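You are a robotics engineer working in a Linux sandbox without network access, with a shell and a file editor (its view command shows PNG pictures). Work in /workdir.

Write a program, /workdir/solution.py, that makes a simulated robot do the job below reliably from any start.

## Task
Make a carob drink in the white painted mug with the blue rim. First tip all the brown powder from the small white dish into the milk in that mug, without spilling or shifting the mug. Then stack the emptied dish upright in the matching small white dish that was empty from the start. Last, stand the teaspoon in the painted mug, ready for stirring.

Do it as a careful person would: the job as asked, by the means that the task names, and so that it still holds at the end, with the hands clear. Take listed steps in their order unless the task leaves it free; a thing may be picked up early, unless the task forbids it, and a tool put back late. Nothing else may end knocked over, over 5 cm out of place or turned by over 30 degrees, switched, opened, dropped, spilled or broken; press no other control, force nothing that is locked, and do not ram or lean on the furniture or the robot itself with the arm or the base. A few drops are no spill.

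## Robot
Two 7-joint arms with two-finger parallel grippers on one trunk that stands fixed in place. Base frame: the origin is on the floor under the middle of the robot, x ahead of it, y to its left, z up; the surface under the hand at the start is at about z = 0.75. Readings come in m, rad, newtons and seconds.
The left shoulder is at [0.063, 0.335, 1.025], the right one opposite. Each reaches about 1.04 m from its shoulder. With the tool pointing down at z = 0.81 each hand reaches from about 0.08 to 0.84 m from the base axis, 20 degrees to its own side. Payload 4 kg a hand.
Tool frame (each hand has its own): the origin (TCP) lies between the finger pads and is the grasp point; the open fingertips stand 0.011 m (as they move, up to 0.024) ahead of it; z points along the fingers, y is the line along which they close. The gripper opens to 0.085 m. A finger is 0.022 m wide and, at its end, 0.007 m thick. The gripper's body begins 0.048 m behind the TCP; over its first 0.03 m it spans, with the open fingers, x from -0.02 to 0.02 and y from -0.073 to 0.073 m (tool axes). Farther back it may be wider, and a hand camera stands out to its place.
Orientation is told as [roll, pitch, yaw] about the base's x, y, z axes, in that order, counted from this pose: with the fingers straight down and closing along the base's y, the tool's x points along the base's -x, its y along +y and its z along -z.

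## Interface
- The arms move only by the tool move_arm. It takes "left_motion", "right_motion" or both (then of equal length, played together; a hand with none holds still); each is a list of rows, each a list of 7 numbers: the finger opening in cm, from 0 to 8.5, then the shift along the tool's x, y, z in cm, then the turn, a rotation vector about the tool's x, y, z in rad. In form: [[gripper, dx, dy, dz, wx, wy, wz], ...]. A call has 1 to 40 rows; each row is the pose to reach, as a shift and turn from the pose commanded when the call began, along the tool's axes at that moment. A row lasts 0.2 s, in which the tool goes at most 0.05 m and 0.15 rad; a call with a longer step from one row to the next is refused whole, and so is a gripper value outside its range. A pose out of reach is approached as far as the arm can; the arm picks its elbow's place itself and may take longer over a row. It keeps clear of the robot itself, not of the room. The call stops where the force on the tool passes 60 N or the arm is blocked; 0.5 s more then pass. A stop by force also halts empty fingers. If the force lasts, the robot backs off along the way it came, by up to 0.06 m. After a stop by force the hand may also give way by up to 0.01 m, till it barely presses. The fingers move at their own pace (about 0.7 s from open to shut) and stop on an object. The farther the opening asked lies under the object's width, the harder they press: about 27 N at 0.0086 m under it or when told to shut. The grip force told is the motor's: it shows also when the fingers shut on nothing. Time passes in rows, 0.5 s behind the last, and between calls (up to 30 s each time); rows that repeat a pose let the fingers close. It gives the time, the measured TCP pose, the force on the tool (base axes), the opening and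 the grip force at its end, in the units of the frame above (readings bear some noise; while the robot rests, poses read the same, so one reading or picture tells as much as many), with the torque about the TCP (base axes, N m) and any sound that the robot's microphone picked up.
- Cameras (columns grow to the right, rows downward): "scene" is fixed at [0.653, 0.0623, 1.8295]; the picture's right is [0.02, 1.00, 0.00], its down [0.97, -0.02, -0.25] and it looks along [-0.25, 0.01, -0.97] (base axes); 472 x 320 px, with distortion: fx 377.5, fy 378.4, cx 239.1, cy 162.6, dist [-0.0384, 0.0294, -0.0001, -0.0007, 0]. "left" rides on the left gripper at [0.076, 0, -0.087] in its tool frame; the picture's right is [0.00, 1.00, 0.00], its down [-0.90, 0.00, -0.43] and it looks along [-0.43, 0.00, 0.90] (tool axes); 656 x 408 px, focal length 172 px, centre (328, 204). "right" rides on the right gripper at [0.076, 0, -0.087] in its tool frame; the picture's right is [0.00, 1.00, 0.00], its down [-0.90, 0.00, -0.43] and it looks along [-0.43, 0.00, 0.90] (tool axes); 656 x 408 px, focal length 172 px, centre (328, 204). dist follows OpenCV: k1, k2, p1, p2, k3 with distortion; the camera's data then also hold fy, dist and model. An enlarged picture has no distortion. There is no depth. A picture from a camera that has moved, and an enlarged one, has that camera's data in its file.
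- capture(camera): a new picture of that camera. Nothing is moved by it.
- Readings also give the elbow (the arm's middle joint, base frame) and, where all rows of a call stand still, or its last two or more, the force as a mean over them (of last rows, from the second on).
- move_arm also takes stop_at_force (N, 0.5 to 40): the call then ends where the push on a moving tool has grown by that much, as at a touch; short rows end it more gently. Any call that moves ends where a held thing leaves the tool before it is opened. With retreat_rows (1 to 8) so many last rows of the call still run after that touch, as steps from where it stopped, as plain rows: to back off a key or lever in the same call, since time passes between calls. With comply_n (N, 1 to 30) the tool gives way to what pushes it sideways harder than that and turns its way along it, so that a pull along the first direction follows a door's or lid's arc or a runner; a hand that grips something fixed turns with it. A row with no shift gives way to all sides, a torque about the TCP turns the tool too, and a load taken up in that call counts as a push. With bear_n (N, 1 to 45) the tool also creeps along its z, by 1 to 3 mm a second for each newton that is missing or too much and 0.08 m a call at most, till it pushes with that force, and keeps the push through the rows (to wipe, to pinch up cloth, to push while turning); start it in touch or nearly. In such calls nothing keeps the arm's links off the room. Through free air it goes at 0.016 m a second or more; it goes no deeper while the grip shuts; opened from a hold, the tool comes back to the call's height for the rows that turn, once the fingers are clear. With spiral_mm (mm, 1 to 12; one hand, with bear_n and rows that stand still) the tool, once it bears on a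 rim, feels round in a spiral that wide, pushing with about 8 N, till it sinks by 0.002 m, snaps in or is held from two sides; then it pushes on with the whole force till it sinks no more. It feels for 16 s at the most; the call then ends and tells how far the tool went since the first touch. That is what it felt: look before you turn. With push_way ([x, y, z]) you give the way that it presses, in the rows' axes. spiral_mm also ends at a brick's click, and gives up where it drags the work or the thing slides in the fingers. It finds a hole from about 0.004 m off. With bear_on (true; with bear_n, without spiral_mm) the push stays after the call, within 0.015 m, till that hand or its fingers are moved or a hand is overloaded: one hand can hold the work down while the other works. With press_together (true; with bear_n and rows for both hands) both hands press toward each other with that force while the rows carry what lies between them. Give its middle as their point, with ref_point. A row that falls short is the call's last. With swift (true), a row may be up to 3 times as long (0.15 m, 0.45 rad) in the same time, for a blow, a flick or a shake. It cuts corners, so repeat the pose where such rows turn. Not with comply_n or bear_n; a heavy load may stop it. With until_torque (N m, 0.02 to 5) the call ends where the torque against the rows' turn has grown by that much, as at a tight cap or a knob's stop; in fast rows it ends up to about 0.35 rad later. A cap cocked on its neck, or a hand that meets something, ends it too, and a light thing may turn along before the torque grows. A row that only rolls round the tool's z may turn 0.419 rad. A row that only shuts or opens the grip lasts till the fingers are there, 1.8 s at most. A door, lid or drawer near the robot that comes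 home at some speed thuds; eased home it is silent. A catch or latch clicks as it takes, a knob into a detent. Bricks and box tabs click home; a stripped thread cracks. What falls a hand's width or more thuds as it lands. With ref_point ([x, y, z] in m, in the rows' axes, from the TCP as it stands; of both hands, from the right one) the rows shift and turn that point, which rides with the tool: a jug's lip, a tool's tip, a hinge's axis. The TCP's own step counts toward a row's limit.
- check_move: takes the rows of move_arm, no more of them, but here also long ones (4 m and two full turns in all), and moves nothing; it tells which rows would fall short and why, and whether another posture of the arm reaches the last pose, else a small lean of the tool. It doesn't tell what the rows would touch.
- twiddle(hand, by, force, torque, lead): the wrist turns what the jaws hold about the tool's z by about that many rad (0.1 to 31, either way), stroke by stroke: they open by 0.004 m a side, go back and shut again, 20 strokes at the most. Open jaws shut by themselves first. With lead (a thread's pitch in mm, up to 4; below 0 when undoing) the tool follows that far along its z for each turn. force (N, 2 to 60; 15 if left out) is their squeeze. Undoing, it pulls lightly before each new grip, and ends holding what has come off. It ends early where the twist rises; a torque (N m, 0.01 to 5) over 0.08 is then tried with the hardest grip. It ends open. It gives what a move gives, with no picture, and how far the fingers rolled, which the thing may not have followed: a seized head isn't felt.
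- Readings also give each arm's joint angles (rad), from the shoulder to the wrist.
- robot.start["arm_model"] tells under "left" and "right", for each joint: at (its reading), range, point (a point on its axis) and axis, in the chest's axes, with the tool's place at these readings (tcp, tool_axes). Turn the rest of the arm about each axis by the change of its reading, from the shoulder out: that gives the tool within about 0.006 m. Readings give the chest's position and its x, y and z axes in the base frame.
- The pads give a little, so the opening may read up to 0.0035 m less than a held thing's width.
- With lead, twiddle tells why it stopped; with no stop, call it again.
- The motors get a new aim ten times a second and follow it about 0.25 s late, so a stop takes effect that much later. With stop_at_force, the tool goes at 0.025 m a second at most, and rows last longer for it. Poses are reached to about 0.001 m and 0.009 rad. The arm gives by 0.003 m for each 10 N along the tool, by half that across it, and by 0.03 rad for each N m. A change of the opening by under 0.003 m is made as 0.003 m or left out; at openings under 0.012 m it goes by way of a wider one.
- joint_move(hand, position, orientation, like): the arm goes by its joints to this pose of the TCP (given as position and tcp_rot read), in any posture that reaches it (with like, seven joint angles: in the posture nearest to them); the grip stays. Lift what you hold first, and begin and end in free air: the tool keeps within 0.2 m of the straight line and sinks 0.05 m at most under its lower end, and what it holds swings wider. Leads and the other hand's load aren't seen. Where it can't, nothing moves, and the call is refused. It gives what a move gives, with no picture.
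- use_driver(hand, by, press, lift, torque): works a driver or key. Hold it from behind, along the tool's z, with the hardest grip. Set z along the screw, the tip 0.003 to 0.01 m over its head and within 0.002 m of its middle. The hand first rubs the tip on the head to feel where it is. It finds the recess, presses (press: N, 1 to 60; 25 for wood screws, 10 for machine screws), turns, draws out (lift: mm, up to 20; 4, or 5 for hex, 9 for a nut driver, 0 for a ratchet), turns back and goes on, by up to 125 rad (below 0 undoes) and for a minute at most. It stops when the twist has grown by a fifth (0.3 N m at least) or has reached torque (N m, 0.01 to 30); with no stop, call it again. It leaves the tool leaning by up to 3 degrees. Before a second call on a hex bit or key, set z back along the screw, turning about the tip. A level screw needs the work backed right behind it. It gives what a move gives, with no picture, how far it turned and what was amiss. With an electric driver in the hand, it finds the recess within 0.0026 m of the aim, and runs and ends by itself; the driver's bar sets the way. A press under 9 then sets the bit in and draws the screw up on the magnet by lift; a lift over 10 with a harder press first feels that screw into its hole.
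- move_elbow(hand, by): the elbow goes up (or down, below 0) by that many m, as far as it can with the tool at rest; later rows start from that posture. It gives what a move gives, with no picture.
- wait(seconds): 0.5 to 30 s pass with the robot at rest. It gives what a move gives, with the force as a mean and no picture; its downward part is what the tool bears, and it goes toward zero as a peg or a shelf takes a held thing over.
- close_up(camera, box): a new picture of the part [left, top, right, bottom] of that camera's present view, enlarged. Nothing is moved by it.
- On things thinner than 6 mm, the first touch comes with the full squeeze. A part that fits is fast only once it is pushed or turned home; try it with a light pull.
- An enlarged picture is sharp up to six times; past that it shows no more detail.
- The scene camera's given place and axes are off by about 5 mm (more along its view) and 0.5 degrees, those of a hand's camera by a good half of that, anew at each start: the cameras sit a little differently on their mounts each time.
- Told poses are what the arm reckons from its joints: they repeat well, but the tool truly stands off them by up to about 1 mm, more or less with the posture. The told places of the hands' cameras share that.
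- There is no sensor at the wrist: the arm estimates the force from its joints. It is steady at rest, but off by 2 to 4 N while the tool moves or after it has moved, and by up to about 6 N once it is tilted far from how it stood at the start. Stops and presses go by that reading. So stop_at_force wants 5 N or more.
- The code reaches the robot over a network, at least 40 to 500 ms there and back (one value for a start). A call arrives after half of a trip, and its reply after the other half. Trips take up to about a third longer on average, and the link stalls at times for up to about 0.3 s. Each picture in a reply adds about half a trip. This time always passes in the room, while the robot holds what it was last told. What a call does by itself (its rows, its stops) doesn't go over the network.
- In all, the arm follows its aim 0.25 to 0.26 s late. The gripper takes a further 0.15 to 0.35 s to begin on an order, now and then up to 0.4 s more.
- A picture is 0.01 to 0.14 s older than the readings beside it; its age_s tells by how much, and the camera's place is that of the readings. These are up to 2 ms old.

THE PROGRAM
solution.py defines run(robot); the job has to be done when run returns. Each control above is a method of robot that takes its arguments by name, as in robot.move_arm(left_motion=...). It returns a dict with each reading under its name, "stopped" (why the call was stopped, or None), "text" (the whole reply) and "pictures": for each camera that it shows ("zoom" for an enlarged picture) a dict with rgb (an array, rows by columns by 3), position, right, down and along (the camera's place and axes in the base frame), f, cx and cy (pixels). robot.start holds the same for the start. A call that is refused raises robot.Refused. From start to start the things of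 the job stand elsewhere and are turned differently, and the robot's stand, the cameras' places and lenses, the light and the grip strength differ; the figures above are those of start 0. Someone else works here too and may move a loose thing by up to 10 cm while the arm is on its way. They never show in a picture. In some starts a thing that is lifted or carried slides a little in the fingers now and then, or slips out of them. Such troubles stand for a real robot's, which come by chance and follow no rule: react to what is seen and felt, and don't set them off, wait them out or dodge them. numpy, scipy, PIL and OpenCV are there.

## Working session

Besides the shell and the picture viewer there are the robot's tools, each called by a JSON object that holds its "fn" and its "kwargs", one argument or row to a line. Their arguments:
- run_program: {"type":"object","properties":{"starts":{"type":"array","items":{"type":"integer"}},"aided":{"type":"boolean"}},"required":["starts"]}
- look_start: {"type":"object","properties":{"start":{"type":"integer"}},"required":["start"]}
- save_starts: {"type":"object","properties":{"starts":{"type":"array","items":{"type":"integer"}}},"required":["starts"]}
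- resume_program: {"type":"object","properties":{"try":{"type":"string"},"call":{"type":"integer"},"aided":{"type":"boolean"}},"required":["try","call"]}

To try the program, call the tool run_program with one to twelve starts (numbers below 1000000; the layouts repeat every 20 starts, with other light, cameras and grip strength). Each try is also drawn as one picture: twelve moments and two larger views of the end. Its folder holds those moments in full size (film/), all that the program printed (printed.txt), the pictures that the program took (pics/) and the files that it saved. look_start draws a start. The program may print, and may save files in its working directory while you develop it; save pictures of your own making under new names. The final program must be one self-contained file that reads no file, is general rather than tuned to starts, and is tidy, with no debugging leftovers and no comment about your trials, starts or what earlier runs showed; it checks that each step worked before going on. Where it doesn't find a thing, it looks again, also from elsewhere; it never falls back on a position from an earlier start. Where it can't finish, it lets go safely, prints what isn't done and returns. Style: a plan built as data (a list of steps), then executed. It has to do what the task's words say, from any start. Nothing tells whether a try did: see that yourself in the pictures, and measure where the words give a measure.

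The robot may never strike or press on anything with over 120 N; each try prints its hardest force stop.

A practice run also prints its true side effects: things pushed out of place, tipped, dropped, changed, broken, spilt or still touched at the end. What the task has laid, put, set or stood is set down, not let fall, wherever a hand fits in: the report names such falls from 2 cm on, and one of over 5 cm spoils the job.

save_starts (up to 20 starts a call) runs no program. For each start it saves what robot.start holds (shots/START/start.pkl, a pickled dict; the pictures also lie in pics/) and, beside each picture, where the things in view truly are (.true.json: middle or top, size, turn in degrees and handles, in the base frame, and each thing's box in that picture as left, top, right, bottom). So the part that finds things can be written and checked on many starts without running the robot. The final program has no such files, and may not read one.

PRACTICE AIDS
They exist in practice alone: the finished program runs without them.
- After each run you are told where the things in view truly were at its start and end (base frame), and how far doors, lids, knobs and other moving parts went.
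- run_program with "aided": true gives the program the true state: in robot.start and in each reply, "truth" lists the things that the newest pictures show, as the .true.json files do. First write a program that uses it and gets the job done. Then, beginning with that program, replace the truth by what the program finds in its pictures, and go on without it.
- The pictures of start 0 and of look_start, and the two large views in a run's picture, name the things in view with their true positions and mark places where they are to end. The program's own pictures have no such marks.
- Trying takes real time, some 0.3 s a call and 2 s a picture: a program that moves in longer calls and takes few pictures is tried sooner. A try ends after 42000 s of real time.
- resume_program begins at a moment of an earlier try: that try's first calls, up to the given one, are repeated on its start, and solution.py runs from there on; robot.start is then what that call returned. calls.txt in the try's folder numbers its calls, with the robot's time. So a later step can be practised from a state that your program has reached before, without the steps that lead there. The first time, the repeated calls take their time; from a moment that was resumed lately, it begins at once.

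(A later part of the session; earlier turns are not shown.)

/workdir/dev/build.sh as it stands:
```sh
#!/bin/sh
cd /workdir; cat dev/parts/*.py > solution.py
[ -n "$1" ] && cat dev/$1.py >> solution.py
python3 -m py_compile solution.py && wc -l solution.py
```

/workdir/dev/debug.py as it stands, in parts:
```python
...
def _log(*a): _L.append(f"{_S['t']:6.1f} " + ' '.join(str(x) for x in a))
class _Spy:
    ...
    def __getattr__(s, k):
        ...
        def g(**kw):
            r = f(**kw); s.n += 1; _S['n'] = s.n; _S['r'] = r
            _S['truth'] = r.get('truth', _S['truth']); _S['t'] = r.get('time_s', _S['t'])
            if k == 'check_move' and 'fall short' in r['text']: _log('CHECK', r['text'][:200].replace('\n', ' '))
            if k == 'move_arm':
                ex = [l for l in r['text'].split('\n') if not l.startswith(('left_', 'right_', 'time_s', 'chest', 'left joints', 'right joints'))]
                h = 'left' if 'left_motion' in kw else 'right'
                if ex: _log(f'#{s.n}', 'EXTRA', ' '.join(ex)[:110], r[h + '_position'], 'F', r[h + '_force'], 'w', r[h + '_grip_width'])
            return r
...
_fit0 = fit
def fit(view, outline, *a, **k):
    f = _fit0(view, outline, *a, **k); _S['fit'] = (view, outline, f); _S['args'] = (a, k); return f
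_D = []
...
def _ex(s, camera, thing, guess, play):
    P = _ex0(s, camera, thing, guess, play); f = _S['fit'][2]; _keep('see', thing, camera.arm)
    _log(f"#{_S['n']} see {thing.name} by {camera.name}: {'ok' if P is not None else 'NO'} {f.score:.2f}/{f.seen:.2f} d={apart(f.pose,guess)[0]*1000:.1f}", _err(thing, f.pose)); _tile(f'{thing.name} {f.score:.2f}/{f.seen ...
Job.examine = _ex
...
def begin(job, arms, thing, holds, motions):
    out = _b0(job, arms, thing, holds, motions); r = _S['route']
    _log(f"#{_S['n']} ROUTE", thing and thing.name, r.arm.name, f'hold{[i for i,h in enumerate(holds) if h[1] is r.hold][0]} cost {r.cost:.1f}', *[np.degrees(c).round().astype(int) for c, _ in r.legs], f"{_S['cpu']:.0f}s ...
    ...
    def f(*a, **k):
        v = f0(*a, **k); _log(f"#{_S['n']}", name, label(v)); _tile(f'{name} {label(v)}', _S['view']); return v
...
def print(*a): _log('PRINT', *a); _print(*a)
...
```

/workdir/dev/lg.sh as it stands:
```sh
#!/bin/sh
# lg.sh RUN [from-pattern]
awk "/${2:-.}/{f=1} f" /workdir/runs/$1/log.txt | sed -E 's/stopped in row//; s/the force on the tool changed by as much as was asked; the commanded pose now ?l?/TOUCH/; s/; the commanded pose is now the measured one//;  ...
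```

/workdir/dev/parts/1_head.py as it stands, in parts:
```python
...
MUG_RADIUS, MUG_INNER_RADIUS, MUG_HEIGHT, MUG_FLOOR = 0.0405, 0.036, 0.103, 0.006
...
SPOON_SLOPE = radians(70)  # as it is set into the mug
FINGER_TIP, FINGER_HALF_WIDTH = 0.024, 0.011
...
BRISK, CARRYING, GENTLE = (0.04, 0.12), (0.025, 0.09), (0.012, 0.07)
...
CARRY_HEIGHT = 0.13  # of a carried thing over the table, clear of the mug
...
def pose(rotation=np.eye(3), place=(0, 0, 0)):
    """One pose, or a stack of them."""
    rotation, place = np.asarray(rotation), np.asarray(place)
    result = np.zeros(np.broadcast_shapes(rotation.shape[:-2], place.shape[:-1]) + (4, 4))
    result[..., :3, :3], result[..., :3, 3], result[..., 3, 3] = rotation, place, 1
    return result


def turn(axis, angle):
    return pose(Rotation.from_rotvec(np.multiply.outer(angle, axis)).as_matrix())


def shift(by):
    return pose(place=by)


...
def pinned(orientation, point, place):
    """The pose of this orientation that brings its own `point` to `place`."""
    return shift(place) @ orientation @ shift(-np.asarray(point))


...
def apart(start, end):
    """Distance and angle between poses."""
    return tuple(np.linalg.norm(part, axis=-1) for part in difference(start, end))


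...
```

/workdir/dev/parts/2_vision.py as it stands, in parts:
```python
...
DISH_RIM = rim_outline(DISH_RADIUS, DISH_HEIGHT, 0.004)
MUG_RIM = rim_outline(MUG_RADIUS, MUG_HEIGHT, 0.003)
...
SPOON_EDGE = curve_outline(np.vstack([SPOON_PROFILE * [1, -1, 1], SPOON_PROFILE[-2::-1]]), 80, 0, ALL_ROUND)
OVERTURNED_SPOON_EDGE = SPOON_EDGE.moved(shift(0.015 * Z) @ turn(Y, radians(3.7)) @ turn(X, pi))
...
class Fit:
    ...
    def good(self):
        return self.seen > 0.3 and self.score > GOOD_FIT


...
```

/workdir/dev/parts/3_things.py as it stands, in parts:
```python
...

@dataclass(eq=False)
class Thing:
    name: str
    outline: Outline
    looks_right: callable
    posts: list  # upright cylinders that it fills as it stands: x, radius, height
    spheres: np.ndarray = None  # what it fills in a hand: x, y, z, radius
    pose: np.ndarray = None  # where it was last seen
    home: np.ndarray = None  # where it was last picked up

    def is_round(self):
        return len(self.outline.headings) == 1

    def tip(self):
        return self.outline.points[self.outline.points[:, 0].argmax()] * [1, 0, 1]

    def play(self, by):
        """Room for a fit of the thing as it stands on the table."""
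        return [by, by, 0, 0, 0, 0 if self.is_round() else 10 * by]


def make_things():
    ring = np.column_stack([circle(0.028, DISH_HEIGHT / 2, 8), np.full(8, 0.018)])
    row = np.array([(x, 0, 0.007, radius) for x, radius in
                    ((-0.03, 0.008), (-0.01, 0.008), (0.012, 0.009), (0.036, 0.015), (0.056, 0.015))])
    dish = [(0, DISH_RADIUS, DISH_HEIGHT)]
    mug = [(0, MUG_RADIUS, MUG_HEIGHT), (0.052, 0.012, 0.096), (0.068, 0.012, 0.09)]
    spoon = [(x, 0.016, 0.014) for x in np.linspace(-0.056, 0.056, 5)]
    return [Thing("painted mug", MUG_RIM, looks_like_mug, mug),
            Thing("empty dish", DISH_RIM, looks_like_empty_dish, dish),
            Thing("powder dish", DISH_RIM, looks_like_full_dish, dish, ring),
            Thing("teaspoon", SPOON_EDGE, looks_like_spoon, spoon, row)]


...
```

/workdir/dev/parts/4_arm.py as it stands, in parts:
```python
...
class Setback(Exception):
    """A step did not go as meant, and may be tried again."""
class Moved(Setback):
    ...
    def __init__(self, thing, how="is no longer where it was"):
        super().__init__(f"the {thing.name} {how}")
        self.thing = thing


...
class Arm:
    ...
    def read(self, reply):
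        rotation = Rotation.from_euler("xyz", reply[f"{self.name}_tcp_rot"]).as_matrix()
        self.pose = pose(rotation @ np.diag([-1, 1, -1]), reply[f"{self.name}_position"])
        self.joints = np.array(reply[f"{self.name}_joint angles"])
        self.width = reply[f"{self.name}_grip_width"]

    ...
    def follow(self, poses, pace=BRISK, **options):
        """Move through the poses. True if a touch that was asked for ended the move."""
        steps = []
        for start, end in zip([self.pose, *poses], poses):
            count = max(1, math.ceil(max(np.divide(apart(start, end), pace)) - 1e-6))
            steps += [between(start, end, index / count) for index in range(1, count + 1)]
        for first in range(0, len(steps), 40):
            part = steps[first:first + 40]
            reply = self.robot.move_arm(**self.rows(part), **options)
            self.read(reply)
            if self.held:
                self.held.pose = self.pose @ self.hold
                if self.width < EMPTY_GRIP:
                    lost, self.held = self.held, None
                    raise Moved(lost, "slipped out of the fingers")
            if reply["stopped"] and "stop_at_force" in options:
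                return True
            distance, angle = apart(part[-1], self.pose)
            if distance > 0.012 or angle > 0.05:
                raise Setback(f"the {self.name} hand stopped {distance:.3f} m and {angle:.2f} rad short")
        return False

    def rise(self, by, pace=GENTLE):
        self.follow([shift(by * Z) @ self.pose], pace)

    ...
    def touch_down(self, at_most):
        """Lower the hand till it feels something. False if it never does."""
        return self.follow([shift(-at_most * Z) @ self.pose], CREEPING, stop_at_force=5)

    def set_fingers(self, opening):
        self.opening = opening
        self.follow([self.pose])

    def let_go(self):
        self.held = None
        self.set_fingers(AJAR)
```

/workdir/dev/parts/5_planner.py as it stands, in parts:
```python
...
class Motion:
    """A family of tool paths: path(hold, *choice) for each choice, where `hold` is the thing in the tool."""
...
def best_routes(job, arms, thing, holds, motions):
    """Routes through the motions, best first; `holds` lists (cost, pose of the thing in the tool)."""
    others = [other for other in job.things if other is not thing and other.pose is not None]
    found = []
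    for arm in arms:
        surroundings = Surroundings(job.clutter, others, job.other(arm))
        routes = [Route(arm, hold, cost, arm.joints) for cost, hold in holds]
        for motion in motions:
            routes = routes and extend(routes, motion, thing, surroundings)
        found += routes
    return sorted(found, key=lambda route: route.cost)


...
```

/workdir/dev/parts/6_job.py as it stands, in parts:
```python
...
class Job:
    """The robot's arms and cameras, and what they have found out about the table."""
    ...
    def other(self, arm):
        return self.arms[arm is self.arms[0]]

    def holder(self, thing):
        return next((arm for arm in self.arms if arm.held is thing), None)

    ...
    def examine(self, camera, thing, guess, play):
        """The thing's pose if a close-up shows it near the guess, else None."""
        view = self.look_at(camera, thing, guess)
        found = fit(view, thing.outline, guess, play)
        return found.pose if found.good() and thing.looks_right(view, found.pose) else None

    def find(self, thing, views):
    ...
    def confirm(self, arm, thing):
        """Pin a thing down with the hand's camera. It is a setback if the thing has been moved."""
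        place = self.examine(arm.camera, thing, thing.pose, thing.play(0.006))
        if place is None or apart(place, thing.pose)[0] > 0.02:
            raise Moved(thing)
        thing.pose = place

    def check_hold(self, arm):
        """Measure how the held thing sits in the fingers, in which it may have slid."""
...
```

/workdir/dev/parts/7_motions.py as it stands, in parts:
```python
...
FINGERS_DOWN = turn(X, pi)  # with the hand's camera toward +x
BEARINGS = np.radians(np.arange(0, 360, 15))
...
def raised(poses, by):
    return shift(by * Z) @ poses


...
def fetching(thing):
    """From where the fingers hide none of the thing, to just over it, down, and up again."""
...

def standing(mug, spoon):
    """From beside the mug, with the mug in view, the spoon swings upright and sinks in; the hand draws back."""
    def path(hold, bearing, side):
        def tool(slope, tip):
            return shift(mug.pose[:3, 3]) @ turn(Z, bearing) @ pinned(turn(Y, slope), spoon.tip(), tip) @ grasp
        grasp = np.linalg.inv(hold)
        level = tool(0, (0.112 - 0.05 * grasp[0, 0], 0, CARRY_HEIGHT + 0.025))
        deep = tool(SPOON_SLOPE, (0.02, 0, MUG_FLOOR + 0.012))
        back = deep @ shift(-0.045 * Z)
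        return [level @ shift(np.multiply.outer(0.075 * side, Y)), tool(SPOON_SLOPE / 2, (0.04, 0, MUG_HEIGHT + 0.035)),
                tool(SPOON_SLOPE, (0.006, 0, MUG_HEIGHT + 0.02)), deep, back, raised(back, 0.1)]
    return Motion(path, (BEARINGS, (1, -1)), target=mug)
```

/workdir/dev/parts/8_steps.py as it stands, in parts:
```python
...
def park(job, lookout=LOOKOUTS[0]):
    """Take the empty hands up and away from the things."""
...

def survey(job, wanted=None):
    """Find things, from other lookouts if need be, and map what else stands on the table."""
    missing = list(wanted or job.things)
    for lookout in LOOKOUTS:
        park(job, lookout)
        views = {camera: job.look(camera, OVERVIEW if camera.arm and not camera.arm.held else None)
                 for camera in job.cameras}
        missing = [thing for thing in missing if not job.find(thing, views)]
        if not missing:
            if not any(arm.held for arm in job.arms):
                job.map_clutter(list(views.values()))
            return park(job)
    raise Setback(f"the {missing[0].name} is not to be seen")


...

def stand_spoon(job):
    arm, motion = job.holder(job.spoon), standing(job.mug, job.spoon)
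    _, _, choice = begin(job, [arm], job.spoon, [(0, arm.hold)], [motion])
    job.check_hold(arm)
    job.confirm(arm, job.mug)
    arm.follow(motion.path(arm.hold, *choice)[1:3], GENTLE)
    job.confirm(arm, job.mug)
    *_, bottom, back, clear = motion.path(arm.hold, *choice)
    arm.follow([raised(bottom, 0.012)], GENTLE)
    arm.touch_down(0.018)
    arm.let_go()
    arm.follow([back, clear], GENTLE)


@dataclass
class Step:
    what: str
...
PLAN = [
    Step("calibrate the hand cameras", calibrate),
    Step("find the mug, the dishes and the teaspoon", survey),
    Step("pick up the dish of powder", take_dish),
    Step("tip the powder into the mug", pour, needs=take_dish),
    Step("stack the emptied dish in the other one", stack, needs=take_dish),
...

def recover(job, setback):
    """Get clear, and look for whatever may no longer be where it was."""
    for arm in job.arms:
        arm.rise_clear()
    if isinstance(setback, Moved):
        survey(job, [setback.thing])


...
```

```bash
cd /workdir
python3 - <<'E'
p='dev/parts/7_motions.py'; s=open(p).read()
a=s.index('def standing')
s=s[:a]+'''def standing(mug, spoon):
    """Beside the mug, with the mug in view; the spoon swings upright, goes across and in; the hand draws back."""
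    def path(hold, bearing, side):
        def tool(slope, ahead, height):
            held = pinned(turn(Y, slope), spoon.tip(), (ahead, 0, height))
            return shift(mug.pose[:3, 3]) @ turn(Z, bearing) @ held @ np.linalg.inv(hold)
        aside = shift(np.multiply.outer(side, Y))
        level = tool(0, 0.112 - 0.05 * hold[0, 0], CARRY_HEIGHT + 0.025)
        above, deep = tool(SPOON_SLOPE, 0.006, MUG_HEIGHT + 0.022), tool(SPOON_SLOPE, 0.02, MUG_FLOOR + 0.012)
        back = deep @ shift(-0.045 * Z)
        return [level @ aside, above @ aside, above, deep, back, raised(back, 0.1)]
    return Motion(path, (BEARINGS, (0.08, -0.08)), target=mug)


'''
open(p,'w').write(s)

p='dev/parts/3_things.py'; s=open(p).read()
s=s.replace('''    outline: Outline
    looks_right''','''    outlines: list  # one for each way that it may lie, the present one first
    looks_right''')
s=s.replace('''    home: np.ndarray = None  # where it was last picked up
''','''    home: np.ndarray = None  # where it was last picked up
    lost: bool = True  # it has to be looked for

    @property
    def outline(self):
        return self.outlines[0]
''')
s=s.replace('MUG_RIM, looks','[MUG_RIM], looks').replace('DISH_RIM, looks','[DISH_RIM], looks').replace('SPOON_EDGE, looks','[SPOON_EDGE, OVERTURNED_SPOON_EDGE], looks')
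open(p,'w').write(s)

p='dev/parts/4_arm.py'; s=open(p).read()
s=s.replace("        self.thing = thing\n","        thing.lost = True\n")
open(p,'w').write(s)

p='dev/parts/6_job.py'; s=open(p).read()
s=s.replace('''        found = fit(view, thing.outline, guess, play)
        return found.pose if found.good() and thing.looks_right(view, found.pose) else None
''','''        fits = sorted(((fit(view, outline, guess, play), outline) for outline in thing.outlines),
                      key=lambda pair: -pair[0].score)
        found = fits[0][0]
        if not (found.good() and thing.looks_right(view, found.pose)):
            return None
        thing.outlines = [outline for _, outline in fits]
        return found.pose
''')
s=s.replace('''                    return True
        return False
''','''                    thing.lost = False
                    return True
        return False
''')
open(p,'w').write(s)

p='dev/parts/5_planner.py'; s=open(p).read()
s=s.replace("other is not thing and other.pose is not None","other is not thing and not other.lost")
open(p,'w').write(s)

p='dev/parts/8_steps.py'; s=open(p).read()
s=s.replace("def survey(job, wanted=None):","def survey(job):").replace("missing = list(wanted or job.things)","missing = [thing for thing in job.things if thing.lost]")
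s=s.replace('''    if isinstance(setback, Moved):
        survey(job, [setback.thing])''','''    if any(thing.lost for thing in job.things):
        survey(job)''').replace("recover(job, setback)","recover(job)")
a=s.index('def stand_spoon'); b=s.index('@dataclass\nclass Step')
s=s[:a]+'''def stand_spoon(job):
    arm, motion = job.holder(job.spoon), standing(job.mug, job.spoon)
    _, _, choice = begin(job, [arm], job.spoon, [(0, arm.hold)], [motion])
    job.confirm(arm, job.mug)
    arm.follow([motion.path(arm.hold, *choice)[1]], CARRYING)
    job.check_hold(arm)
    *_, above, deep, back, clear = motion.path(arm.hold, *choice)
    arm.follow([above], CARRYING)
    if arm.follow([deep], GENTLE, stop_at_force=7):
        raise Setback("the spoon met something on its way into the mug")
    arm.touch_down(0.018)
    arm.let_go()
    arm.follow([back, clear], GENTLE)


'''+s[b:]
open(p,'w').write(s)

p='dev/debug.py'; s=open(p).read()
s=s.replace("""    f = _fit0(view, outline, *a, **k); _S['fit'] = (view, outline, f); _S['args'] = (a, k); return f""",
"""    f = _fit0(view, outline, *a, **k); old = _S['fit']; _S['alt'] = ''
    if outline is OVERTURNED_SPOON_EDGE: _S['alt'] = 'FLIP'
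    if old and old[0] is view and old[1] is not outline and len(outline.headings) > 1:
        _S['alt'] = f"{'FLIP' if (outline if f.score > old[2].score else old[1]) is OVERTURNED_SPOON_EDGE else 'up'}(other {min(f.score, old[2].score):.2f})"
        if old[2].score >= f.score: return f
    _S['fit'] = (view, outline, f); _S['args'] = (a, k); return f""")
s=s.replace("""d={apart(f.pose,guess)[0]*1000:.1f}", _err""","""d={apart(f.pose,guess)[0]*1000:.1f}", _S['alt'], _err""")
s=s.replace("""if k == 'check_move' and 'fall short' in r['text']: _log('CHECK', r['text'][:200].replace('\\n', ' '))""","""if k == 'check_move' and 'fall short' in r['text']: _log('CHECK', r['text'][:140].replace('\\n', ' '))""")
open(p,'w').write(s)
E
cat dev/debug.py > dev/exp_spoon.py; cat >> dev/exp_spoon.py <<'E'
PLAN[:] = PLAN[:2] + PLAN[6:]
_rd0 = Arm.read
def _rd(s, reply):
    _rd0(s, reply)
    t = [t for t in reply.get('truth', []) if t['name'] == 'teaspoon']
    if t and getattr(s, 'held', None):
        P = s.pose @ s.hold; e = np.linalg.inv(s.pose)[:3, :3] @ (np.array(t[0]['centre']) - (P @ [0, 0, .007, 1])[:3])
        _log('inhand', (e * 1000).round(1), f"tilt {math.degrees(math.acos(min(1,P[2,2]))):.0f}/{t[0]['tilt']} w={s.width}")
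Arm.read = _rd
_ch1 = Job.check_hold
def _ch2(s, arm):
    h = arm.hold
    try: _ch1(s, arm)
    except Setback: pass
    arm.hold = h; arm.held.pose = arm.pose @ h
Job.check_hold = _ch2
E
dev/build.sh exp_spoon
```

```text
1249 solution.py
```

{"fn": "run_program", "kwargs": {
  "starts": [1,12,15,17,18,35,20,23],
  "aided": true
}}

```text
start 1: the program ran to its end; ended at 132 s after 75 calls; force stops 0; side effects: none; picture: runs/016_start1/film.png
truly, at the start (base frame, m): small dish middle [0.621, 0.168, 0.763], turned 136.0 degrees; painted mug middle [0.578, 0.0, 0.801], turned -28.0 degrees; small dish middle [0.777, 0.199, 0.763], turned 44.0 degrees; teaspoon middle [0.595, -0.201, 0.757], turned 100.0 degrees; lid middle [0.683, 0.325, 0.849], turned -75.0 degrees
truly, at the end (base frame, m): small dish middle [0.621, 0.168, 0.763], turned 136.0 degrees; painted mug middle [0.578, 0.0, 0.801], turned -28.0 degrees; small dish middle [0.777, 0.199, 0.763], turned 44.0 degrees; teaspoon middle [0.567, -0.001, 0.818], turned 155.0 degrees; kitchen scale tare button middle [0.52, 0.49, 0.769], slid to -0.0 (shut 0.0, open 0.002); coaster middle [0.543, -0.335, 0.753], turned -78.0 degrees; lid middle [0.683, 0.325, 0.849], turned -75.0 degrees; kitchen scale middle [0.603, 0.55, 0.759], turned -87.0 degrees; carob jar middle [0.683, 0.325, 0.801], turned -75.0 degrees
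truly, parts that move: kitchen scale tare button slides from 0 (shut) to 2 (open) mm: -0 at the start, -0 to -0 on the way, -0 at the end; syrup bottle flip lid turns from 0 (shut) to 150 (open) degrees: -0 at the start, -0 to -0 on the way, -0 at the end
pick up the teaspoon: the teaspoon slipped out of the fingers
pick up the teaspoon: the teaspoon slipped out of the fingers

start 12: the program ran to its end; ended at 38 s after 28 calls; force stops 0; side effects: none; picture: runs/016_start12/film.png
truly, at the start (base frame, m): small dish middle [0.663, -0.001, 0.763], turned 107.0 degrees; painted mug middle [0.515, -0.174, 0.801], turned -158.0 degrees; small dish middle [0.597, 0.308, 0.763], turned 93.0 degrees; teaspoon middle [0.693, -0.299, 0.757], turned -180.0 degrees
truly, at the end (base frame, m): small dish middle [0.663, -0.001, 0.763], turned 107.0 degrees; painted mug middle [0.515, -0.174, 0.801], turned -158.0 degrees; small dish middle [0.597, 0.308, 0.763], turned 93.0 degrees; teaspoon middle [0.761, -0.354, 0.757], turned 174.0 degrees; kitchen scale tare button middle [0.567, 0.44, 0.769], slid to -0.0 (shut 0.0, open 0.002); coaster middle [0.59, -0.385, 0.753], turned -78.0 degrees; kitchen scale middle [0.65, 0.5, 0.759], turned -87.0 degrees
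truly, parts that move: kitchen scale tare button slides from 0 (shut) to 2 (open) mm: -0 at the start, -0 to -0 on the way, -0 at the end
pick up the teaspoon: the teaspoon is no longer where it was
pick up the teaspoon: no clear way is within reach
pick up the teaspoon: no clear way is within reach
pick up the teaspoon: no clear way is within reach
pick up the teaspoon: no clear way is within reach
Not done: pick up the teaspoon; stand the teaspoon in the mug; clear the hands from the mug

start 15: the program ran to its end; ended at 95 s after 76 calls; force stops 0; side effects: none; picture: runs/016_start15/film.png
truly, at the start (base frame, m): small dish middle [0.676, 0.425, 0.763], turned 0.0 degrees; painted mug middle [0.486, -0.01, 0.801], turned 174.0 degrees; small dish middle [0.935, 0.261, 0.763], turned 57.0 degrees; teaspoon middle [0.685, -0.111, 0.757], turned 37.0 degrees
truly, at the end (base frame, m): small dish middle [0.676, 0.425, 0.763], turned 0.0 degrees; painted mug middle [0.486, -0.01, 0.801], turned 174.0 degrees; small dish middle [0.935, 0.261, 0.763], turned 57.0 degrees; teaspoon middle [0.648, -0.087, 0.757], turned 78.0 degrees; coaster middle [0.695, -0.274, 0.753], turned -78.0 degrees; napkin middle [0.761, -0.527, 0.752], its own corners [[0.689, -0.441, 0.751], [0.686, -0.453, 0.752], [0.694, -0.45, 0.753], [0.696, -0.45, 0.755]], 27% lying open; cereal bowl middle [1.055, -0.16, 0.784], turned -90.0 degrees
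pick up the teaspoon: the teaspoon slipped out of the fingers
pick up the teaspoon: the fingers missed the teaspoon
pick up the teaspoon: the fingers missed the teaspoon
pick up the teaspoon: the fingers missed the teaspoon
pick up the teaspoon: the fingers missed the teaspoon
Not done: pick up the teaspoon; stand the teaspoon in the mug; clear the hands from the mug

start 17: the program ran to its end; ended at 61 s after 37 calls; force stops 0; side effects: none; picture: runs/016_start17/film.png
truly, at the start (base frame, m): small dish middle [0.683, 0.243, 0.763], turned 73.0 degrees; painted mug middle [0.564, 0.144, 0.801], turned -98.0 degrees; small dish middle [0.697, 0.119, 0.763], turned -108.0 degrees; teaspoon middle [0.718, -0.276, 0.757], turned -145.0 degrees
truly, at the end (base frame, m): small dish middle [0.683, 0.243, 0.763], turned 73.0 degrees; painted mug middle [0.564, 0.144, 0.801], turned -98.0 degrees; small dish middle [0.697, 0.119, 0.763], turned -108.0 degrees; teaspoon middle [0.561, 0.172, 0.818], turned -60.0 degrees; kitchen scale tare button middle [0.644, 0.39, 0.769], slid to -0.0 (shut 0.0, open 0.002)
truly, parts that move: kitchen scale tare button slides from 0 (shut) to 2 (open) mm: -0 at the start, -0 to -0 on the way, -0 at the end

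start 18: the program ran to its end; ended at 78 s after 39 calls; force stops 0; side effects: none; picture: runs/016_start18/film.png
truly, at the start (base frame, m): small dish middle [0.597, 0.036, 0.763], turned -167.0 degrees; painted mug middle [0.676, 0.181, 0.801], turned 105.0 degrees; small dish middle [0.811, 0.202, 0.763], turned 56.0 degrees; teaspoon middle [0.601, -0.159, 0.757], turned -164.0 degrees; coaster middle [0.557, -0.335, 0.753], turned -78.0 degrees; lid middle [0.697, 0.325, 0.849], turned -75.0 degrees
truly, at the end (base frame, m): small dish middle [0.597, 0.036, 0.763], turned -167.0 degrees; painted mug middle [0.676, 0.181, 0.801], turned 105.0 degrees; small dish middle [0.811, 0.202, 0.763], turned 56.0 degrees; teaspoon middle [0.692, 0.161, 0.818], turned 166.0 degrees; kitchen scale tare button middle [0.534, 0.49, 0.769], slid to -0.0 (shut 0.0, open 0.002); coaster middle [0.557, -0.335, 0.753], turned -78.0 degrees; lid middle [0.697, 0.325, 0.849], turned -75.0 degrees; kitchen scale middle [0.617, 0.55, 0.759], turned -87.0 degrees
truly, parts that move: kitchen scale tare button slides from 0 (shut) to 2 (open) mm: -0 at the start, -0 to -0 on the way, -0 at the end; syrup bottle flip lid turns from 0 (shut) to 150 (open) degrees: -0 at the start, -0 to -0 on the way, -0 at the end

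start 35: the program ran to its end; ended at 2 s after 12 calls; force stops 0; side effects: none; picture: runs/016_start35/film.png
truly, at the start (base frame, m): small dish middle [0.676, 0.425, 0.763], turned 0.0 degrees; painted mug middle [0.486, -0.01, 0.801], turned 174.0 degrees; small dish middle [0.935, 0.261, 0.763], turned 57.0 degrees; teaspoon middle [0.685, -0.111, 0.757], turned 37.0 degrees
truly, at the end (base frame, m): small dish middle [0.676, 0.425, 0.763], turned 0.0 degrees; painted mug middle [0.486, -0.01, 0.801], turned 174.0 degrees; small dish middle [0.935, 0.261, 0.763], turned 57.0 degrees; teaspoon middle [0.685, -0.111, 0.757], turned 37.0 degrees
find the mug, the dishes and the teaspoon: no clear way is within reach
find the mug, the dishes and the teaspoon: no clear way is within reach
find the mug, the dishes and the teaspoon: no clear way is within reach
find the mug, the dishes and the teaspoon: no clear way is within reach
find the mug, the dishes and the teaspoon: no clear way is within reach
Not done: find the mug, the dishes and the teaspoon; pick up the teaspoon; stand the teaspoon in the mug; clear the hands from the mug

start 20: the program ran to its end; ended at 74 s after 39 calls; force stops 0; side effects: none; picture: runs/016_start20/film.png
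truly, at the start (base frame, m): small dish middle [0.659, 0.037, 0.763], turned -174.0 degrees; painted mug middle [0.516, 0.014, 0.801], turned -12.0 degrees; small dish middle [0.61, 0.329, 0.763], turned -108.0 degrees; teaspoon middle [0.458, -0.193, 0.757], turned -92.0 degrees
truly, at the end (base frame, m): small dish middle [0.659, 0.037, 0.763], turned -174.0 degrees; painted mug middle [0.516, 0.014, 0.801], turned -12.0 degrees; small dish middle [0.61, 0.329, 0.763], turned -108.0 degrees; teaspoon middle [0.492, 0.027, 0.817], turned -60.0 degrees; kitchen scale tare button middle [0.584, 0.44, 0.769], slid to -0.0 (shut 0.0, open 0.002); coaster middle [0.607, -0.385, 0.753], turned -78.0 degrees
truly, parts that move: kitchen scale tare button slides from 0 (shut) to 2 (open) mm: -0 at the start, -0 to -0 on the way, -0 at the end

start 23: the program ran to its end; ended at 72 s after 39 calls; force stops 0; side effects: none; picture: runs/016_start23/film.png
truly, at the start (base frame, m): small dish middle [0.742, 0.132, 0.763], turned -61.0 degrees; painted mug middle [0.476, -0.185, 0.801], turned 22.0 degrees; small dish middle [0.514, 0.324, 0.763], turned -38.0 degrees; teaspoon middle [0.668, -0.275, 0.757], turned 17.0 degrees
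truly, at the end (base frame, m): small dish middle [0.742, 0.132, 0.763], turned -61.0 degrees; painted mug middle [0.476, -0.185, 0.801], turned 22.0 degrees; small dish middle [0.514, 0.324, 0.763], turned -38.0 degrees; teaspoon middle [0.468, -0.201, 0.818], turned 133.0 degrees; coaster middle [0.635, -0.385, 0.753], turned -78.0 degrees
truly, parts that move: kitchen scale tare button slides from 0 (shut) to 2 (open) mm: -0 at the start, -0 to -0 on the way, -0 at the end
```

```bash
cd /workdir; for s in 1 15; do echo "== $s"; dev/lg.sh 016_start$s "ROUTE teaspoon" | grep -v -e CHECK -e "ROUTE None" | cut -c1-125| head -44; done
```

```text
== 1
 27.8 #15 ROUTE teaspoon right hold0 cost 2.2 [0] [135 -5] 0s q [ 0.38 0.73 0.4 1.37 -0.3 1.1 1.78]
 27.8 #16 see teaspoon by right: ok 0.83/1.00 d=1.6 up(other 0.65) err [-0.2 0.4 0. ] tilt 0.0/0
 30.3 #18 see teaspoon by right: ok 0.69/1.00 d=1.8 up(other 0.55) err [-0.9 2.1 0. ] tilt 0.0/0
 35.5 #20 EXTRA 10 (right): TOUCH [0.6012, -0.2398, 0.7742] F [-1.2, 0.0, -0.2] w 0.0221
 39.5 inhand [-4. -1.2 15.7] tilt 0/0 w=0.0067
 39.5 #24 hold 0.81/0.80 w=0.0067 d=[-4.8 -0.8 2.5] r=[0.1 0.6 1.7] err [ 0.5 -0.7 13.2] tilt 0.7/0
 41.0 #25 EXTRA 1 (right): the held thing left the tool [0.6011, -0.24, 0.7959] F [-1.8, -0.7, -0.7] w 0.0
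 41.0 inhand [-4.2 -1.6 21.9] tilt 0/0 w=0.0
 41.0 PRINT pick up the teaspoon: the teaspoon slipped out of the fingers
 47.2 #32 see teaspoon by right: ok 0.71/1.00 d=3.9 up(other 0.53) err [2.5 2.8 0. ] tilt 0.0/0
 56.1 #34 ROUTE teaspoon right hold0 cost 2.7 [0] [135 -5] 0s q [ 0.38 0.73 0.4 1.37 -0.3 1.11 1.79]
 56.1 #35 see teaspoon by right: ok 0.84/1.00 d=2.7 up(other 0.70) err [0.9 0.5 0. ] tilt 0.0/0
 58.6 #37 see teaspoon by right: ok 0.69/1.00 d=3.1 up(other 0.56) err [0.9 3.6 0. ] tilt 0.0/0
 63.7 #39 EXTRA 11 (right): TOUCH [0.6004, -0.2408, 0.774] F [-0.7, -0.1, 2.7] w 0.0221
 67.7 inhand [-2.8 0.2 0.8] tilt 0/2 w=0.0088
 67.7 #43 hold 0.73/0.85 w=0.0088 d=[-1.2 1. -1.9] r=[-1.1 0.6 -0.3] err [0.4 1.6 2.6] tilt 1.6/2
 69.8 #44 EXTRA 4 (right): the held thing left the tool [0.6007, -0.2409, 0.8724] F [0.4, 0.0, -1.1] w 0.0
 69.8 inhand [-18.5 -5.4 98.5] tilt 0/18 w=0.0
 69.8 PRINT pick up the teaspoon: the teaspoon slipped out of the fingers
 74.7 #51 see teaspoon by right: ok 0.73/1.00 d=1.9 up(other 0.50) err [0.4 0.9 0. ] tilt 0.0/18
 84.5 #53 ROUTE teaspoon right hold0 cost 2.4 [0] [135 -5] 0s q [ 0.35 0.69 0.38 1.45 -0.28 1.06 1.56]
 84.5 #54 see teaspoon by right: ok 0.71/1.00 d=3.1 up(other 0.65) err [-2.6 2. 0. ] tilt 0.0/18
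 87.3 #56 see teaspoon by right: ok 0.71/1.00 d=1.5 up(other 0.68) err [-1.5 3.1 0. ] tilt 0.0/18
 93.1 #58 EXTRA 10 (right): TOUCH [0.5859, -0.2562, 0.7741] F [-0.3, -0.2, 1.4] w 0.0221
 97.1 inhand [-4.3 -3. -3.7] tilt 0/91 w=0.0024
 97.1 #62 hold 0.58/0.92 w=0.0024 d=[ 6. 2.3 -0.3] r=[-2.4 31.7 -0.8] err [ 5.8 5.8 -4.4] tilt 31.4/91
 99.8 inhand [-3.5 -2.5 -2.8] tilt 0/91 w=0.0024
 103.5 inhand [-4.1 -3.3 -3.4] tilt 0/91 w=0.0024
 103.5 #65 ROUTE teaspoon right hold0 cost 1.8 [135 -5] 0s q [ 0.56 0.65 0.15 1.36 -0.1 1.14 1.96]
 103.5 #66 see mug by right: ok 0.98/1.00 d=1.2 err [-0.2 -0.8 0. ] tilt 0.0/0
 108.0 inhand [-3.9 -2.7 -3.4] tilt 70/99 w=0.0024
 108.0 #68 hold 0.43/0.88 w=0.0024 d=[ 8.4 -1.5 -5.2] r=[ 3.7 29. -0.2] err [-1.5 3.9 -8. ] tilt 41.1/99
 110.6 inhand [-3.8 -3.1 -3.2] tilt 70/99 w=0.0024
 115.7 inhand [-3.6 -2.4 -3.9] tilt 70/100 w=0.0024
 121.2 inhand [-3.9 -3.2 -3.7] tilt 70/100 w=0.0024
== 15
 23.8 #17 ROUTE teaspoon right hold0 cost 2.8 [0] [285 -5] 0s q [ 0.44 0.88 0.3 1.03 -0.23 1.26 0.47]
 23.8 #18 see teaspoon by right: ok 0.80/1.00 d=0.6 up(other 0.74) err [-1.4 0.2 0. ] tilt 0.0/0
 25.6 #20 see teaspoon by right: ok 0.79/1.00 d=1.9 up(other 0.64) err [0.5 0.1 0. ] tilt 0.0/0
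 30.1 #22 EXTRA 11 (right): TOUCH [0.6521, -0.1358, 0.774] F [-1.1, 0.2, 1.5] w 0.0224
 33.0 inhand [-0.4 -0.3 0.2] tilt 0/0 w=0.0088
 33.0 #26 hold 0.77/0.86 w=0.0088 d=[-0.9 -1.4 2.9] r=[0.2 0.3 0.9] err [-1.1 0.6 -2.7] tilt 0.6/0
 35.1 #27 EXTRA heard: thud 5 (right): the held thing left the tool; the commanded pose is now the measure [0.6522, -0.1356, 
 35.1 inhand [ -7.5 0.6 132.7] tilt 0/5 w=0.0
 35.1 PRINT pick up the teaspoon: the teaspoon slipped out of the fingers
 38.9 #33 see teaspoon by right: ok 0.65/1.00 d=2.9 up(other 0.60) err [-0.8 -1. 0. ] tilt 0.0/18
 46.5 #35 ROUTE teaspoon right hold0 cost 2.8 [0] [285 -5] 0s q [ 0.42 0.85 0.24 1.08 -0.2 1.23 0.31]
 46.5 #36 see teaspoon by right: ok 0.71/1.00 d=2.2 up(other 0.66) err [-0.9 -3.2 0. ] tilt 0.0/18
 48.3 #38 see teaspoon by right: ok 0.72/1.00 d=2.6 up(other 0.64) err [ 0.9 -1.4 0. ] tilt 0.0/18
 52.7 #40 EXTRA 11 (right): TOUCH [0.6452, -0.1387, 0.774] F [0.6, 0.5, 1.9] w 0.022
 56.0 PRINT pick up the teaspoon: the fingers missed the teaspoon
 59.3 #46 ROUTE teaspoon right hold0 cost 2.2 [0] [285 -5] 0s q [ 0.42 0.86 0.23 1.07 -0.18 1.23 0.25]
 59.3 #47 see teaspoon by right: ok 0.64/1.00 d=13.1 up(other 0.59) err [-4.9 -1.9 0. ] tilt 0.0/18
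 61.2 #49 see teaspoon by right: ok 0.71/1.00 d=3.5 up(other 0.61) err [-3. 1.1 0. ] tilt 0.0/18
 65.7 #51 EXTRA 11 (right): TOUCH [0.6418, -0.1363, 0.7738] F [0.0, 0.4, 2.5] w 0.022
 69.6 PRINT pick up the teaspoon: the fingers missed the teaspoon
 73.0 #57 ROUTE teaspoon right hold0 cost 2.2 [0] [285 -5] 0s q [ 0.39 0.85 0.17 1.08 -0.13 1.22 0.45]
 73.0 #58 see teaspoon by right: ok 0.66/1.00 d=12.1 up(other 0.59) err [-3.7 -0.4 0. ] tilt 0.0/18
 74.8 #60 see teaspoon by right: ok 0.65/1.00 d=1.3 up(other 0.62) err [-3.7 0.9 0. ] tilt 0.0/18
 79.3 #62 EXTRA 11 (right): TOUCH [0.6402, -0.1333, 0.7741] F [0.7, 0.9, 1.8] w 0.022
 82.7 PRINT pick up the teaspoon: the fingers missed the teaspoon
 86.1 #68 ROUTE teaspoon right hold0 cost 2.2 [0] [285 -5] 0s q [ 0.36 0.85 0.08 1.08 -0.07 1.22 0.65]
 86.1 #69 see teaspoon by right: ok 0.71/1.00 d=10.0 up(other 0.60) err [-0.3 -0.7 0. ] tilt 0.0/18
 87.9 #71 see teaspoon by right: ok 0.70/1.00 d=1.4 up(other 0.59) err [-0.9 -1.9 0. ] tilt 0.0/18
 92.2 #73 EXTRA 10 (right): TOUCH [0.639, -0.132, 0.7741] F [-0.1, 0.6, 3.4] w 0.022
 95.3 PRINT pick up the teaspoon: the fingers missed the teaspoon
 95.3 PRINT Not done: pick up the teaspoon; stand the teaspoon in the mug; clear the hands from the mug
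```

View /workdir/runs/016_start17/looks.png

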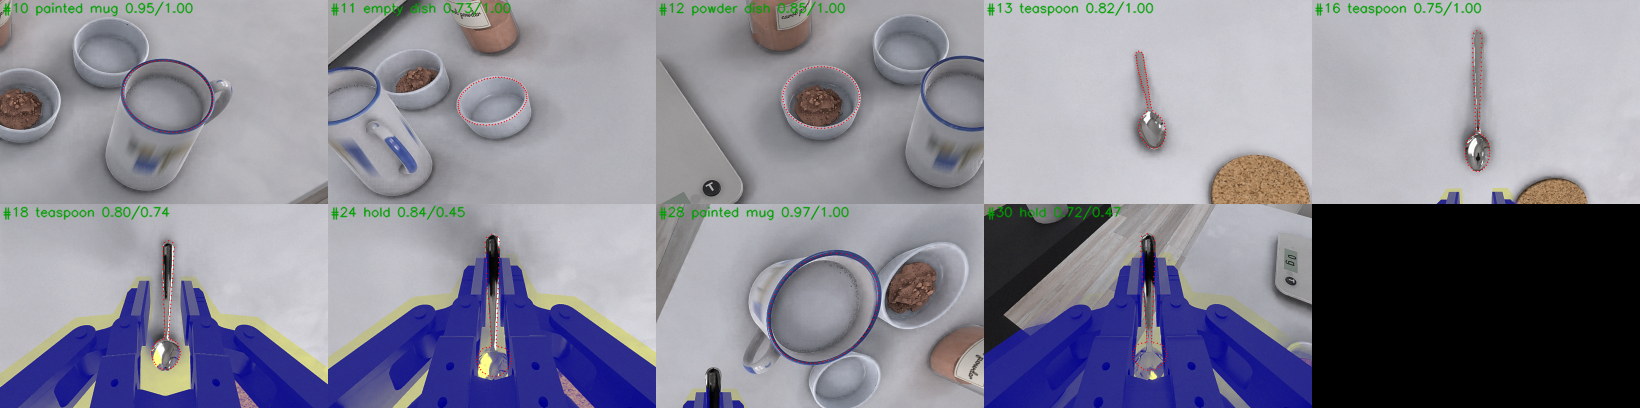

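```bash
cd /workdir
cat > dev/exp_grip.py <<'E'

def run(robot):
    job = Job(robot); park(job)
    def truth():
        r = robot.wait(seconds=0.5); return [t for t in r['truth'] if t['name'] == 'teaspoon'][0]
    def upd():
        t = truth(); job.spoon.pose = shift([*t['centre'][:2], .75]) @ turn(Z, radians(t['yaw'])); return t
    robot.capture(camera='scene'); upd(); job.spoon.lost = False
    t = [t for t in robot.start['truth'] if t['name'] == 'painted mug'][0]
    job.mug.pose = shift([*t['centre'][:2], .75]) @ turn(Z, radians(t['yaw'])) @ shift(-.0185 * X); job.mug.lost = False
    for lean, gx in [(20, -.030), (45, -.030), (60, -.030), (20, -.035), (45, -.035), (0, -.036), (60, -.035), (20, -.040), (45, -.040), (20, -.045)]:
        holds = [(0, np.linalg.inv(pinned(turn(Y, -radians(lean)) @ turn(Z, a) @ FINGERS_DOWN, (-math.cos(a) * FINGER_HALF_WIDTH, 0, FINGER_TIP), (gx, 0, 0)))) for a in (0, pi)]
        m = fetching(job.spoon); upd()
        try: arm, hold, ch = begin(job, job.arms[1:], job.spoon, holds, [m])
        except Setback: print(lean, gx, 'no way'); continue
        for _ in range(2):
            arm.follow([m.path(hold, *ch)[1]]); t = upd()
        if t['tilt'] > 90: print('flipped'); break
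        arm.follow([m.path(hold, *ch)[1], raised(m.path(hold, *ch)[2], .004)], GENTLE); arm.touch_down(.014); arm.rise(.0003); arm.set_fingers(0)
        P0 = arm.pose; out = [f"{lean} {gx} t{t['tilt']} w{arm.width*1000:.1f}:"]
        for M in [shift(.015 * Z), shift(.04 * Z), shift(.04 * Z + .04 * X), shift(.04 * Z - .04 * X), shift(.04 * Z)]:
            arm.follow([M @ P0], CARRYING); t = truth()
            p = arm.pose[:3, :3].T @ (t['centre'] - (arm.pose @ hold @ [0, 0, .007, 1])[:3]) * 1000
            out.append(f"{p[2]:.1f}")
            if arm.width < .001: break
        print(*out, f"t{t['tilt']} w{arm.width*1000:.1f}")
        arm.follow([raised(P0, .001)], GENTLE); arm.let_go(); arm.rise(.1, BRISK)
E
dev/build.sh exp_grip
```

```text
1170 solution.py
```

{"fn": "run_program", "kwargs": {
  "starts": [1,13,2,6],
  "aided": true
}}

```text
start 1: the program ran to its end; ended at 370 s after 246 calls; force stops 0; side effects: none; picture: runs/017_start1/film.png
truly, at the start (base frame, m): small dish middle [0.621, 0.168, 0.763], turned 136.0 degrees; painted mug middle [0.578, 0.0, 0.801], turned -28.0 degrees; small dish middle [0.777, 0.199, 0.763], turned 44.0 degrees; teaspoon middle [0.595, -0.201, 0.757], turned 100.0 degrees; lid middle [0.683, 0.325, 0.849], turned -75.0 degrees
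truly, at the end (base frame, m): small dish middle [0.621, 0.168, 0.763], turned 136.0 degrees; painted mug middle [0.578, 0.0, 0.801], turned -28.0 degrees; small dish middle [0.777, 0.199, 0.763], turned 44.0 degrees; teaspoon middle [0.65, -0.246, 0.757], turned 102.0 degrees; coaster middle [0.543, -0.335, 0.753], turned -78.0 degrees; napkin middle [0.761, -0.527, 0.752], its own corners [[0.689, -0.441, 0.751], [0.686, -0.453, 0.752], [0.694, -0.45, 0.753], [0.696, -0.45, 0.755]], 27% lying open; kitchen scale tare button middle [0.52, 0.49, 0.769], slid to -0.0 (shut 0.0, open 0.002); lid middle [0.683, 0.325, 0.849], turned -75.0 degrees; tea strainer middle [1.02, -0.335, 0.774], turned -4.0 degrees; cereal bowl middle [1.055, -0.16, 0.784], turned -90.0 degrees; kitchen scale middle [0.603, 0.55, 0.759], turned -87.0 degrees; banana middle [1.02, -0.51, 0.775], turned -65.0 degrees; side plate middle [1.02, -0.51, 0.76], turned -90.0 degrees; carob jar middle [0.683, 0.325, 0.801], turned -75.0 degrees; lid middle [0.928, 0.065, 0.844], turned -80.0 degrees
truly, parts that move: kitchen scale tare button slides from 0 (shut) to 2 (open) mm: -0 at the start, -0 to -0 on the way, -0 at the end
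20 -0.03 t18 w8.0: 0.2 0.6 0.7 0.4 0.5 t16 w8.0
45 -0.03 t18 w8.0: 0.1 -0.2 0.5 0.5 0.4 t18 w8.0
60 -0.03 t13 w8.0: -0.6 0.0 -0.4 0.7 -0.3 t3 w8.0
20 -0.035 t3 w8.0: 0.0 0.8 -0.0 -0.1 0.5 t3 w8.0
45 -0.035 t5 w8.0: -0.3 1.1 0.5 -0.0 1.1 t5 w8.0
0 -0.036 t5 w8.0: -0.0 0.2 -0.2 -0.4 -0.5 t4 w8.0
60 -0.035 t5 w8.3: -0.9 -0.1 -0.4 -0.4 -0.5 t5 w8.3
20 -0.04 t5 w8.3: 0.2 -0.4 0.0 0.2 0.2 t5 w8.3
45 -0.04 t5 w8.3: 1.3 0.8 1.3 1.4 0.4 t5 w8.3
20 -0.045 t3 w8.8: 0.0 1.1 -0.3 0.4 0.7 t3 w8.8

start 13: the program crashed; ended at 81 s after 60 calls; force stops 0; side effects: none; picture: runs/017_start13/film.png
truly, at the start (base frame, m): small dish middle [0.687, 0.103, 0.763], turned 51.0 degrees; painted mug middle [0.528, 0.117, 0.801], turned 66.0 degrees; small dish middle [0.816, 0.172, 0.763], turned -93.0 degrees; teaspoon middle [0.614, -0.25, 0.757], turned 106.0 degrees
truly, at the end (base frame, m): small dish middle [0.687, 0.103, 0.763], turned 51.0 degrees; painted mug middle [0.528, 0.117, 0.801], turned 66.0 degrees; small dish middle [0.816, 0.172, 0.763], turned -93.0 degrees; teaspoon middle [0.61, -0.27, 0.757], turned 106.0 degrees; coaster middle [0.795, -0.396, 0.753], turned -78.0 degrees; napkin middle [0.861, -0.627, 0.752], its own corners [[0.789, -0.541, 0.751], [0.786, -0.553, 0.752], [0.794, -0.55, 0.753], [0.796, -0.55, 0.755]], 27% lying open
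20 -0.03 t0 w7.6: -0.0 -0.6 -0.5 31.8 t13 w0.0
45 -0.03 t18 w7.9: -0.7 24.0 t18 w0.0
Traceback (most recent call last):
  File "solution.py", line 1165, in run
    arm.follow([M @ P0], CARRYING); t = truth()
    ~~~~~~~~~~^^^^^^^^^^^^^^^^^^^^
  File "solution.py", line 582, in follow
    raise Setback(f"the {self.name} hand stopped {distance:.3f} m and {angle:.2f} rad short")
<run_path>.Setback: the right hand stopped 0.021 m and 0.00 rad short

start 2: the program crashed; ended at 237 s after 164 calls; force stops 0; side effects: none; picture: runs/017_start2/film.png
truly, at the start (base frame, m): small dish middle [0.721, 0.309, 0.763], turned -148.0 degrees; painted mug middle [0.592, 0.079, 0.801], turned -23.0 degrees; small dish middle [0.878, 0.157, 0.763], turned -43.0 degrees; teaspoon middle [0.59, -0.236, 0.757], turned 121.0 degrees
truly, at the end (base frame, m): small dish middle [0.721, 0.309, 0.763], turned -148.0 degrees; painted mug middle [0.592, 0.079, 0.801], turned -23.0 degrees; small dish middle [0.878, 0.157, 0.763], turned -43.0 degrees; teaspoon middle [0.599, -0.236, 0.757], turned 101.0 degrees; coaster middle [0.703, -0.385, 0.753], turned -78.0 degrees; napkin middle [0.811, -0.577, 0.752], its own corners [[0.739, -0.491, 0.751], [0.736, -0.503, 0.752], [0.744, -0.5, 0.753], [0.746, -0.5, 0.755]], 27% lying open
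20 -0.03 t0 w7.6: -0.3 0.6 -0.5 0.2 -0.2 t2 w7.6
45 -0.03 t3 w8.0: 0.2 1.4 0.8 0.6 0.3 t3 w8.0
60 -0.03 t5 w8.0: -0.9 0.1 -0.8 0.2 0.4 t8 w8.0
20 -0.035 t13 w8.0: 0.7 0.9 0.2 1.4 0.1 t14 w8.0
45 -0.035 t13 w8.0: -0.5 -0.1 -0.5 0.2 0.1 t14 w8.0
0 -0.036 t13 w8.0: -0.2 -0.3 -0.7 0.2 -0.2 t14 w8.0
Traceback (most recent call last):
  File "solution.py", line 1165, in run
    arm.follow([M @ P0], CARRYING); t = truth()
    ~~~~~~~~~~^^^^^^^^^^^^^^^^^^^^
  File "solution.py", line 582, in follow
    raise Setback(f"the {self.name} hand stopped {distance:.3f} m and {angle:.2f} rad short")
<run_path>.Setback: the right hand stopped 0.022 m and 0.00 rad short

start 6: the program ran to its end; ended at 328 s after 246 calls; force stops 0; side effects: none; picture: runs/017_start6/film.png
truly, at the start (base frame, m): small dish middle [0.602, 0.283, 0.763], turned 81.0 degrees; painted mug middle [0.539, -0.063, 0.801], turned 79.0 degrees; small dish middle [0.725, 0.109, 0.763], turned -63.0 degrees; teaspoon middle [0.414, -0.146, 0.757], turned 92.0 degrees
truly, at the end (base frame, m): small dish middle [0.602, 0.283, 0.763], turned 81.0 degrees; painted mug middle [0.539, -0.063, 0.801], turned 79.0 degrees; small dish middle [0.725, 0.109, 0.763], turned -63.0 degrees; teaspoon middle [0.415, -0.147, 0.757], turned 88.0 degrees; coaster middle [0.695, -0.322, 0.753], turned -78.0 degrees
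20 -0.03 t0 w8.1: 0.2 1.0 -0.5 0.9 0.3 t0 w8.1
45 -0.03 t0 w8.1: 0.2 0.0 0.0 0.6 0.2 t0 w8.1
60 -0.03 t0 w8.1: -0.4 0.3 -0.2 0.2 -0.6 t0 w8.1
20 -0.035 t0 w8.1: 0.7 0.2 0.1 0.3 0.1 t0 w8.1
45 -0.035 t0 w8.1: 0.1 0.6 -0.4 0.6 1.4 t0 w8.1
0 -0.036 t0 w8.1: 0.0 0.4 0.0 0.9 0.4 t0 w8.1
60 -0.035 t0 w8.5: -0.5 0.3 -0.1 -0.4 -0.3 t0 w8.5
20 -0.04 t0 w8.5: 0.0 0.2 -0.0 0.3 -0.2 t0 w8.5
45 -0.04 t0 w8.5: 0.3 0.4 0.3 0.2 0.3 t0 w8.5
20 -0.045 t0 w8.9: 0.6 0.1 -0.8 0.9 -1.1 t0 w8.9
```

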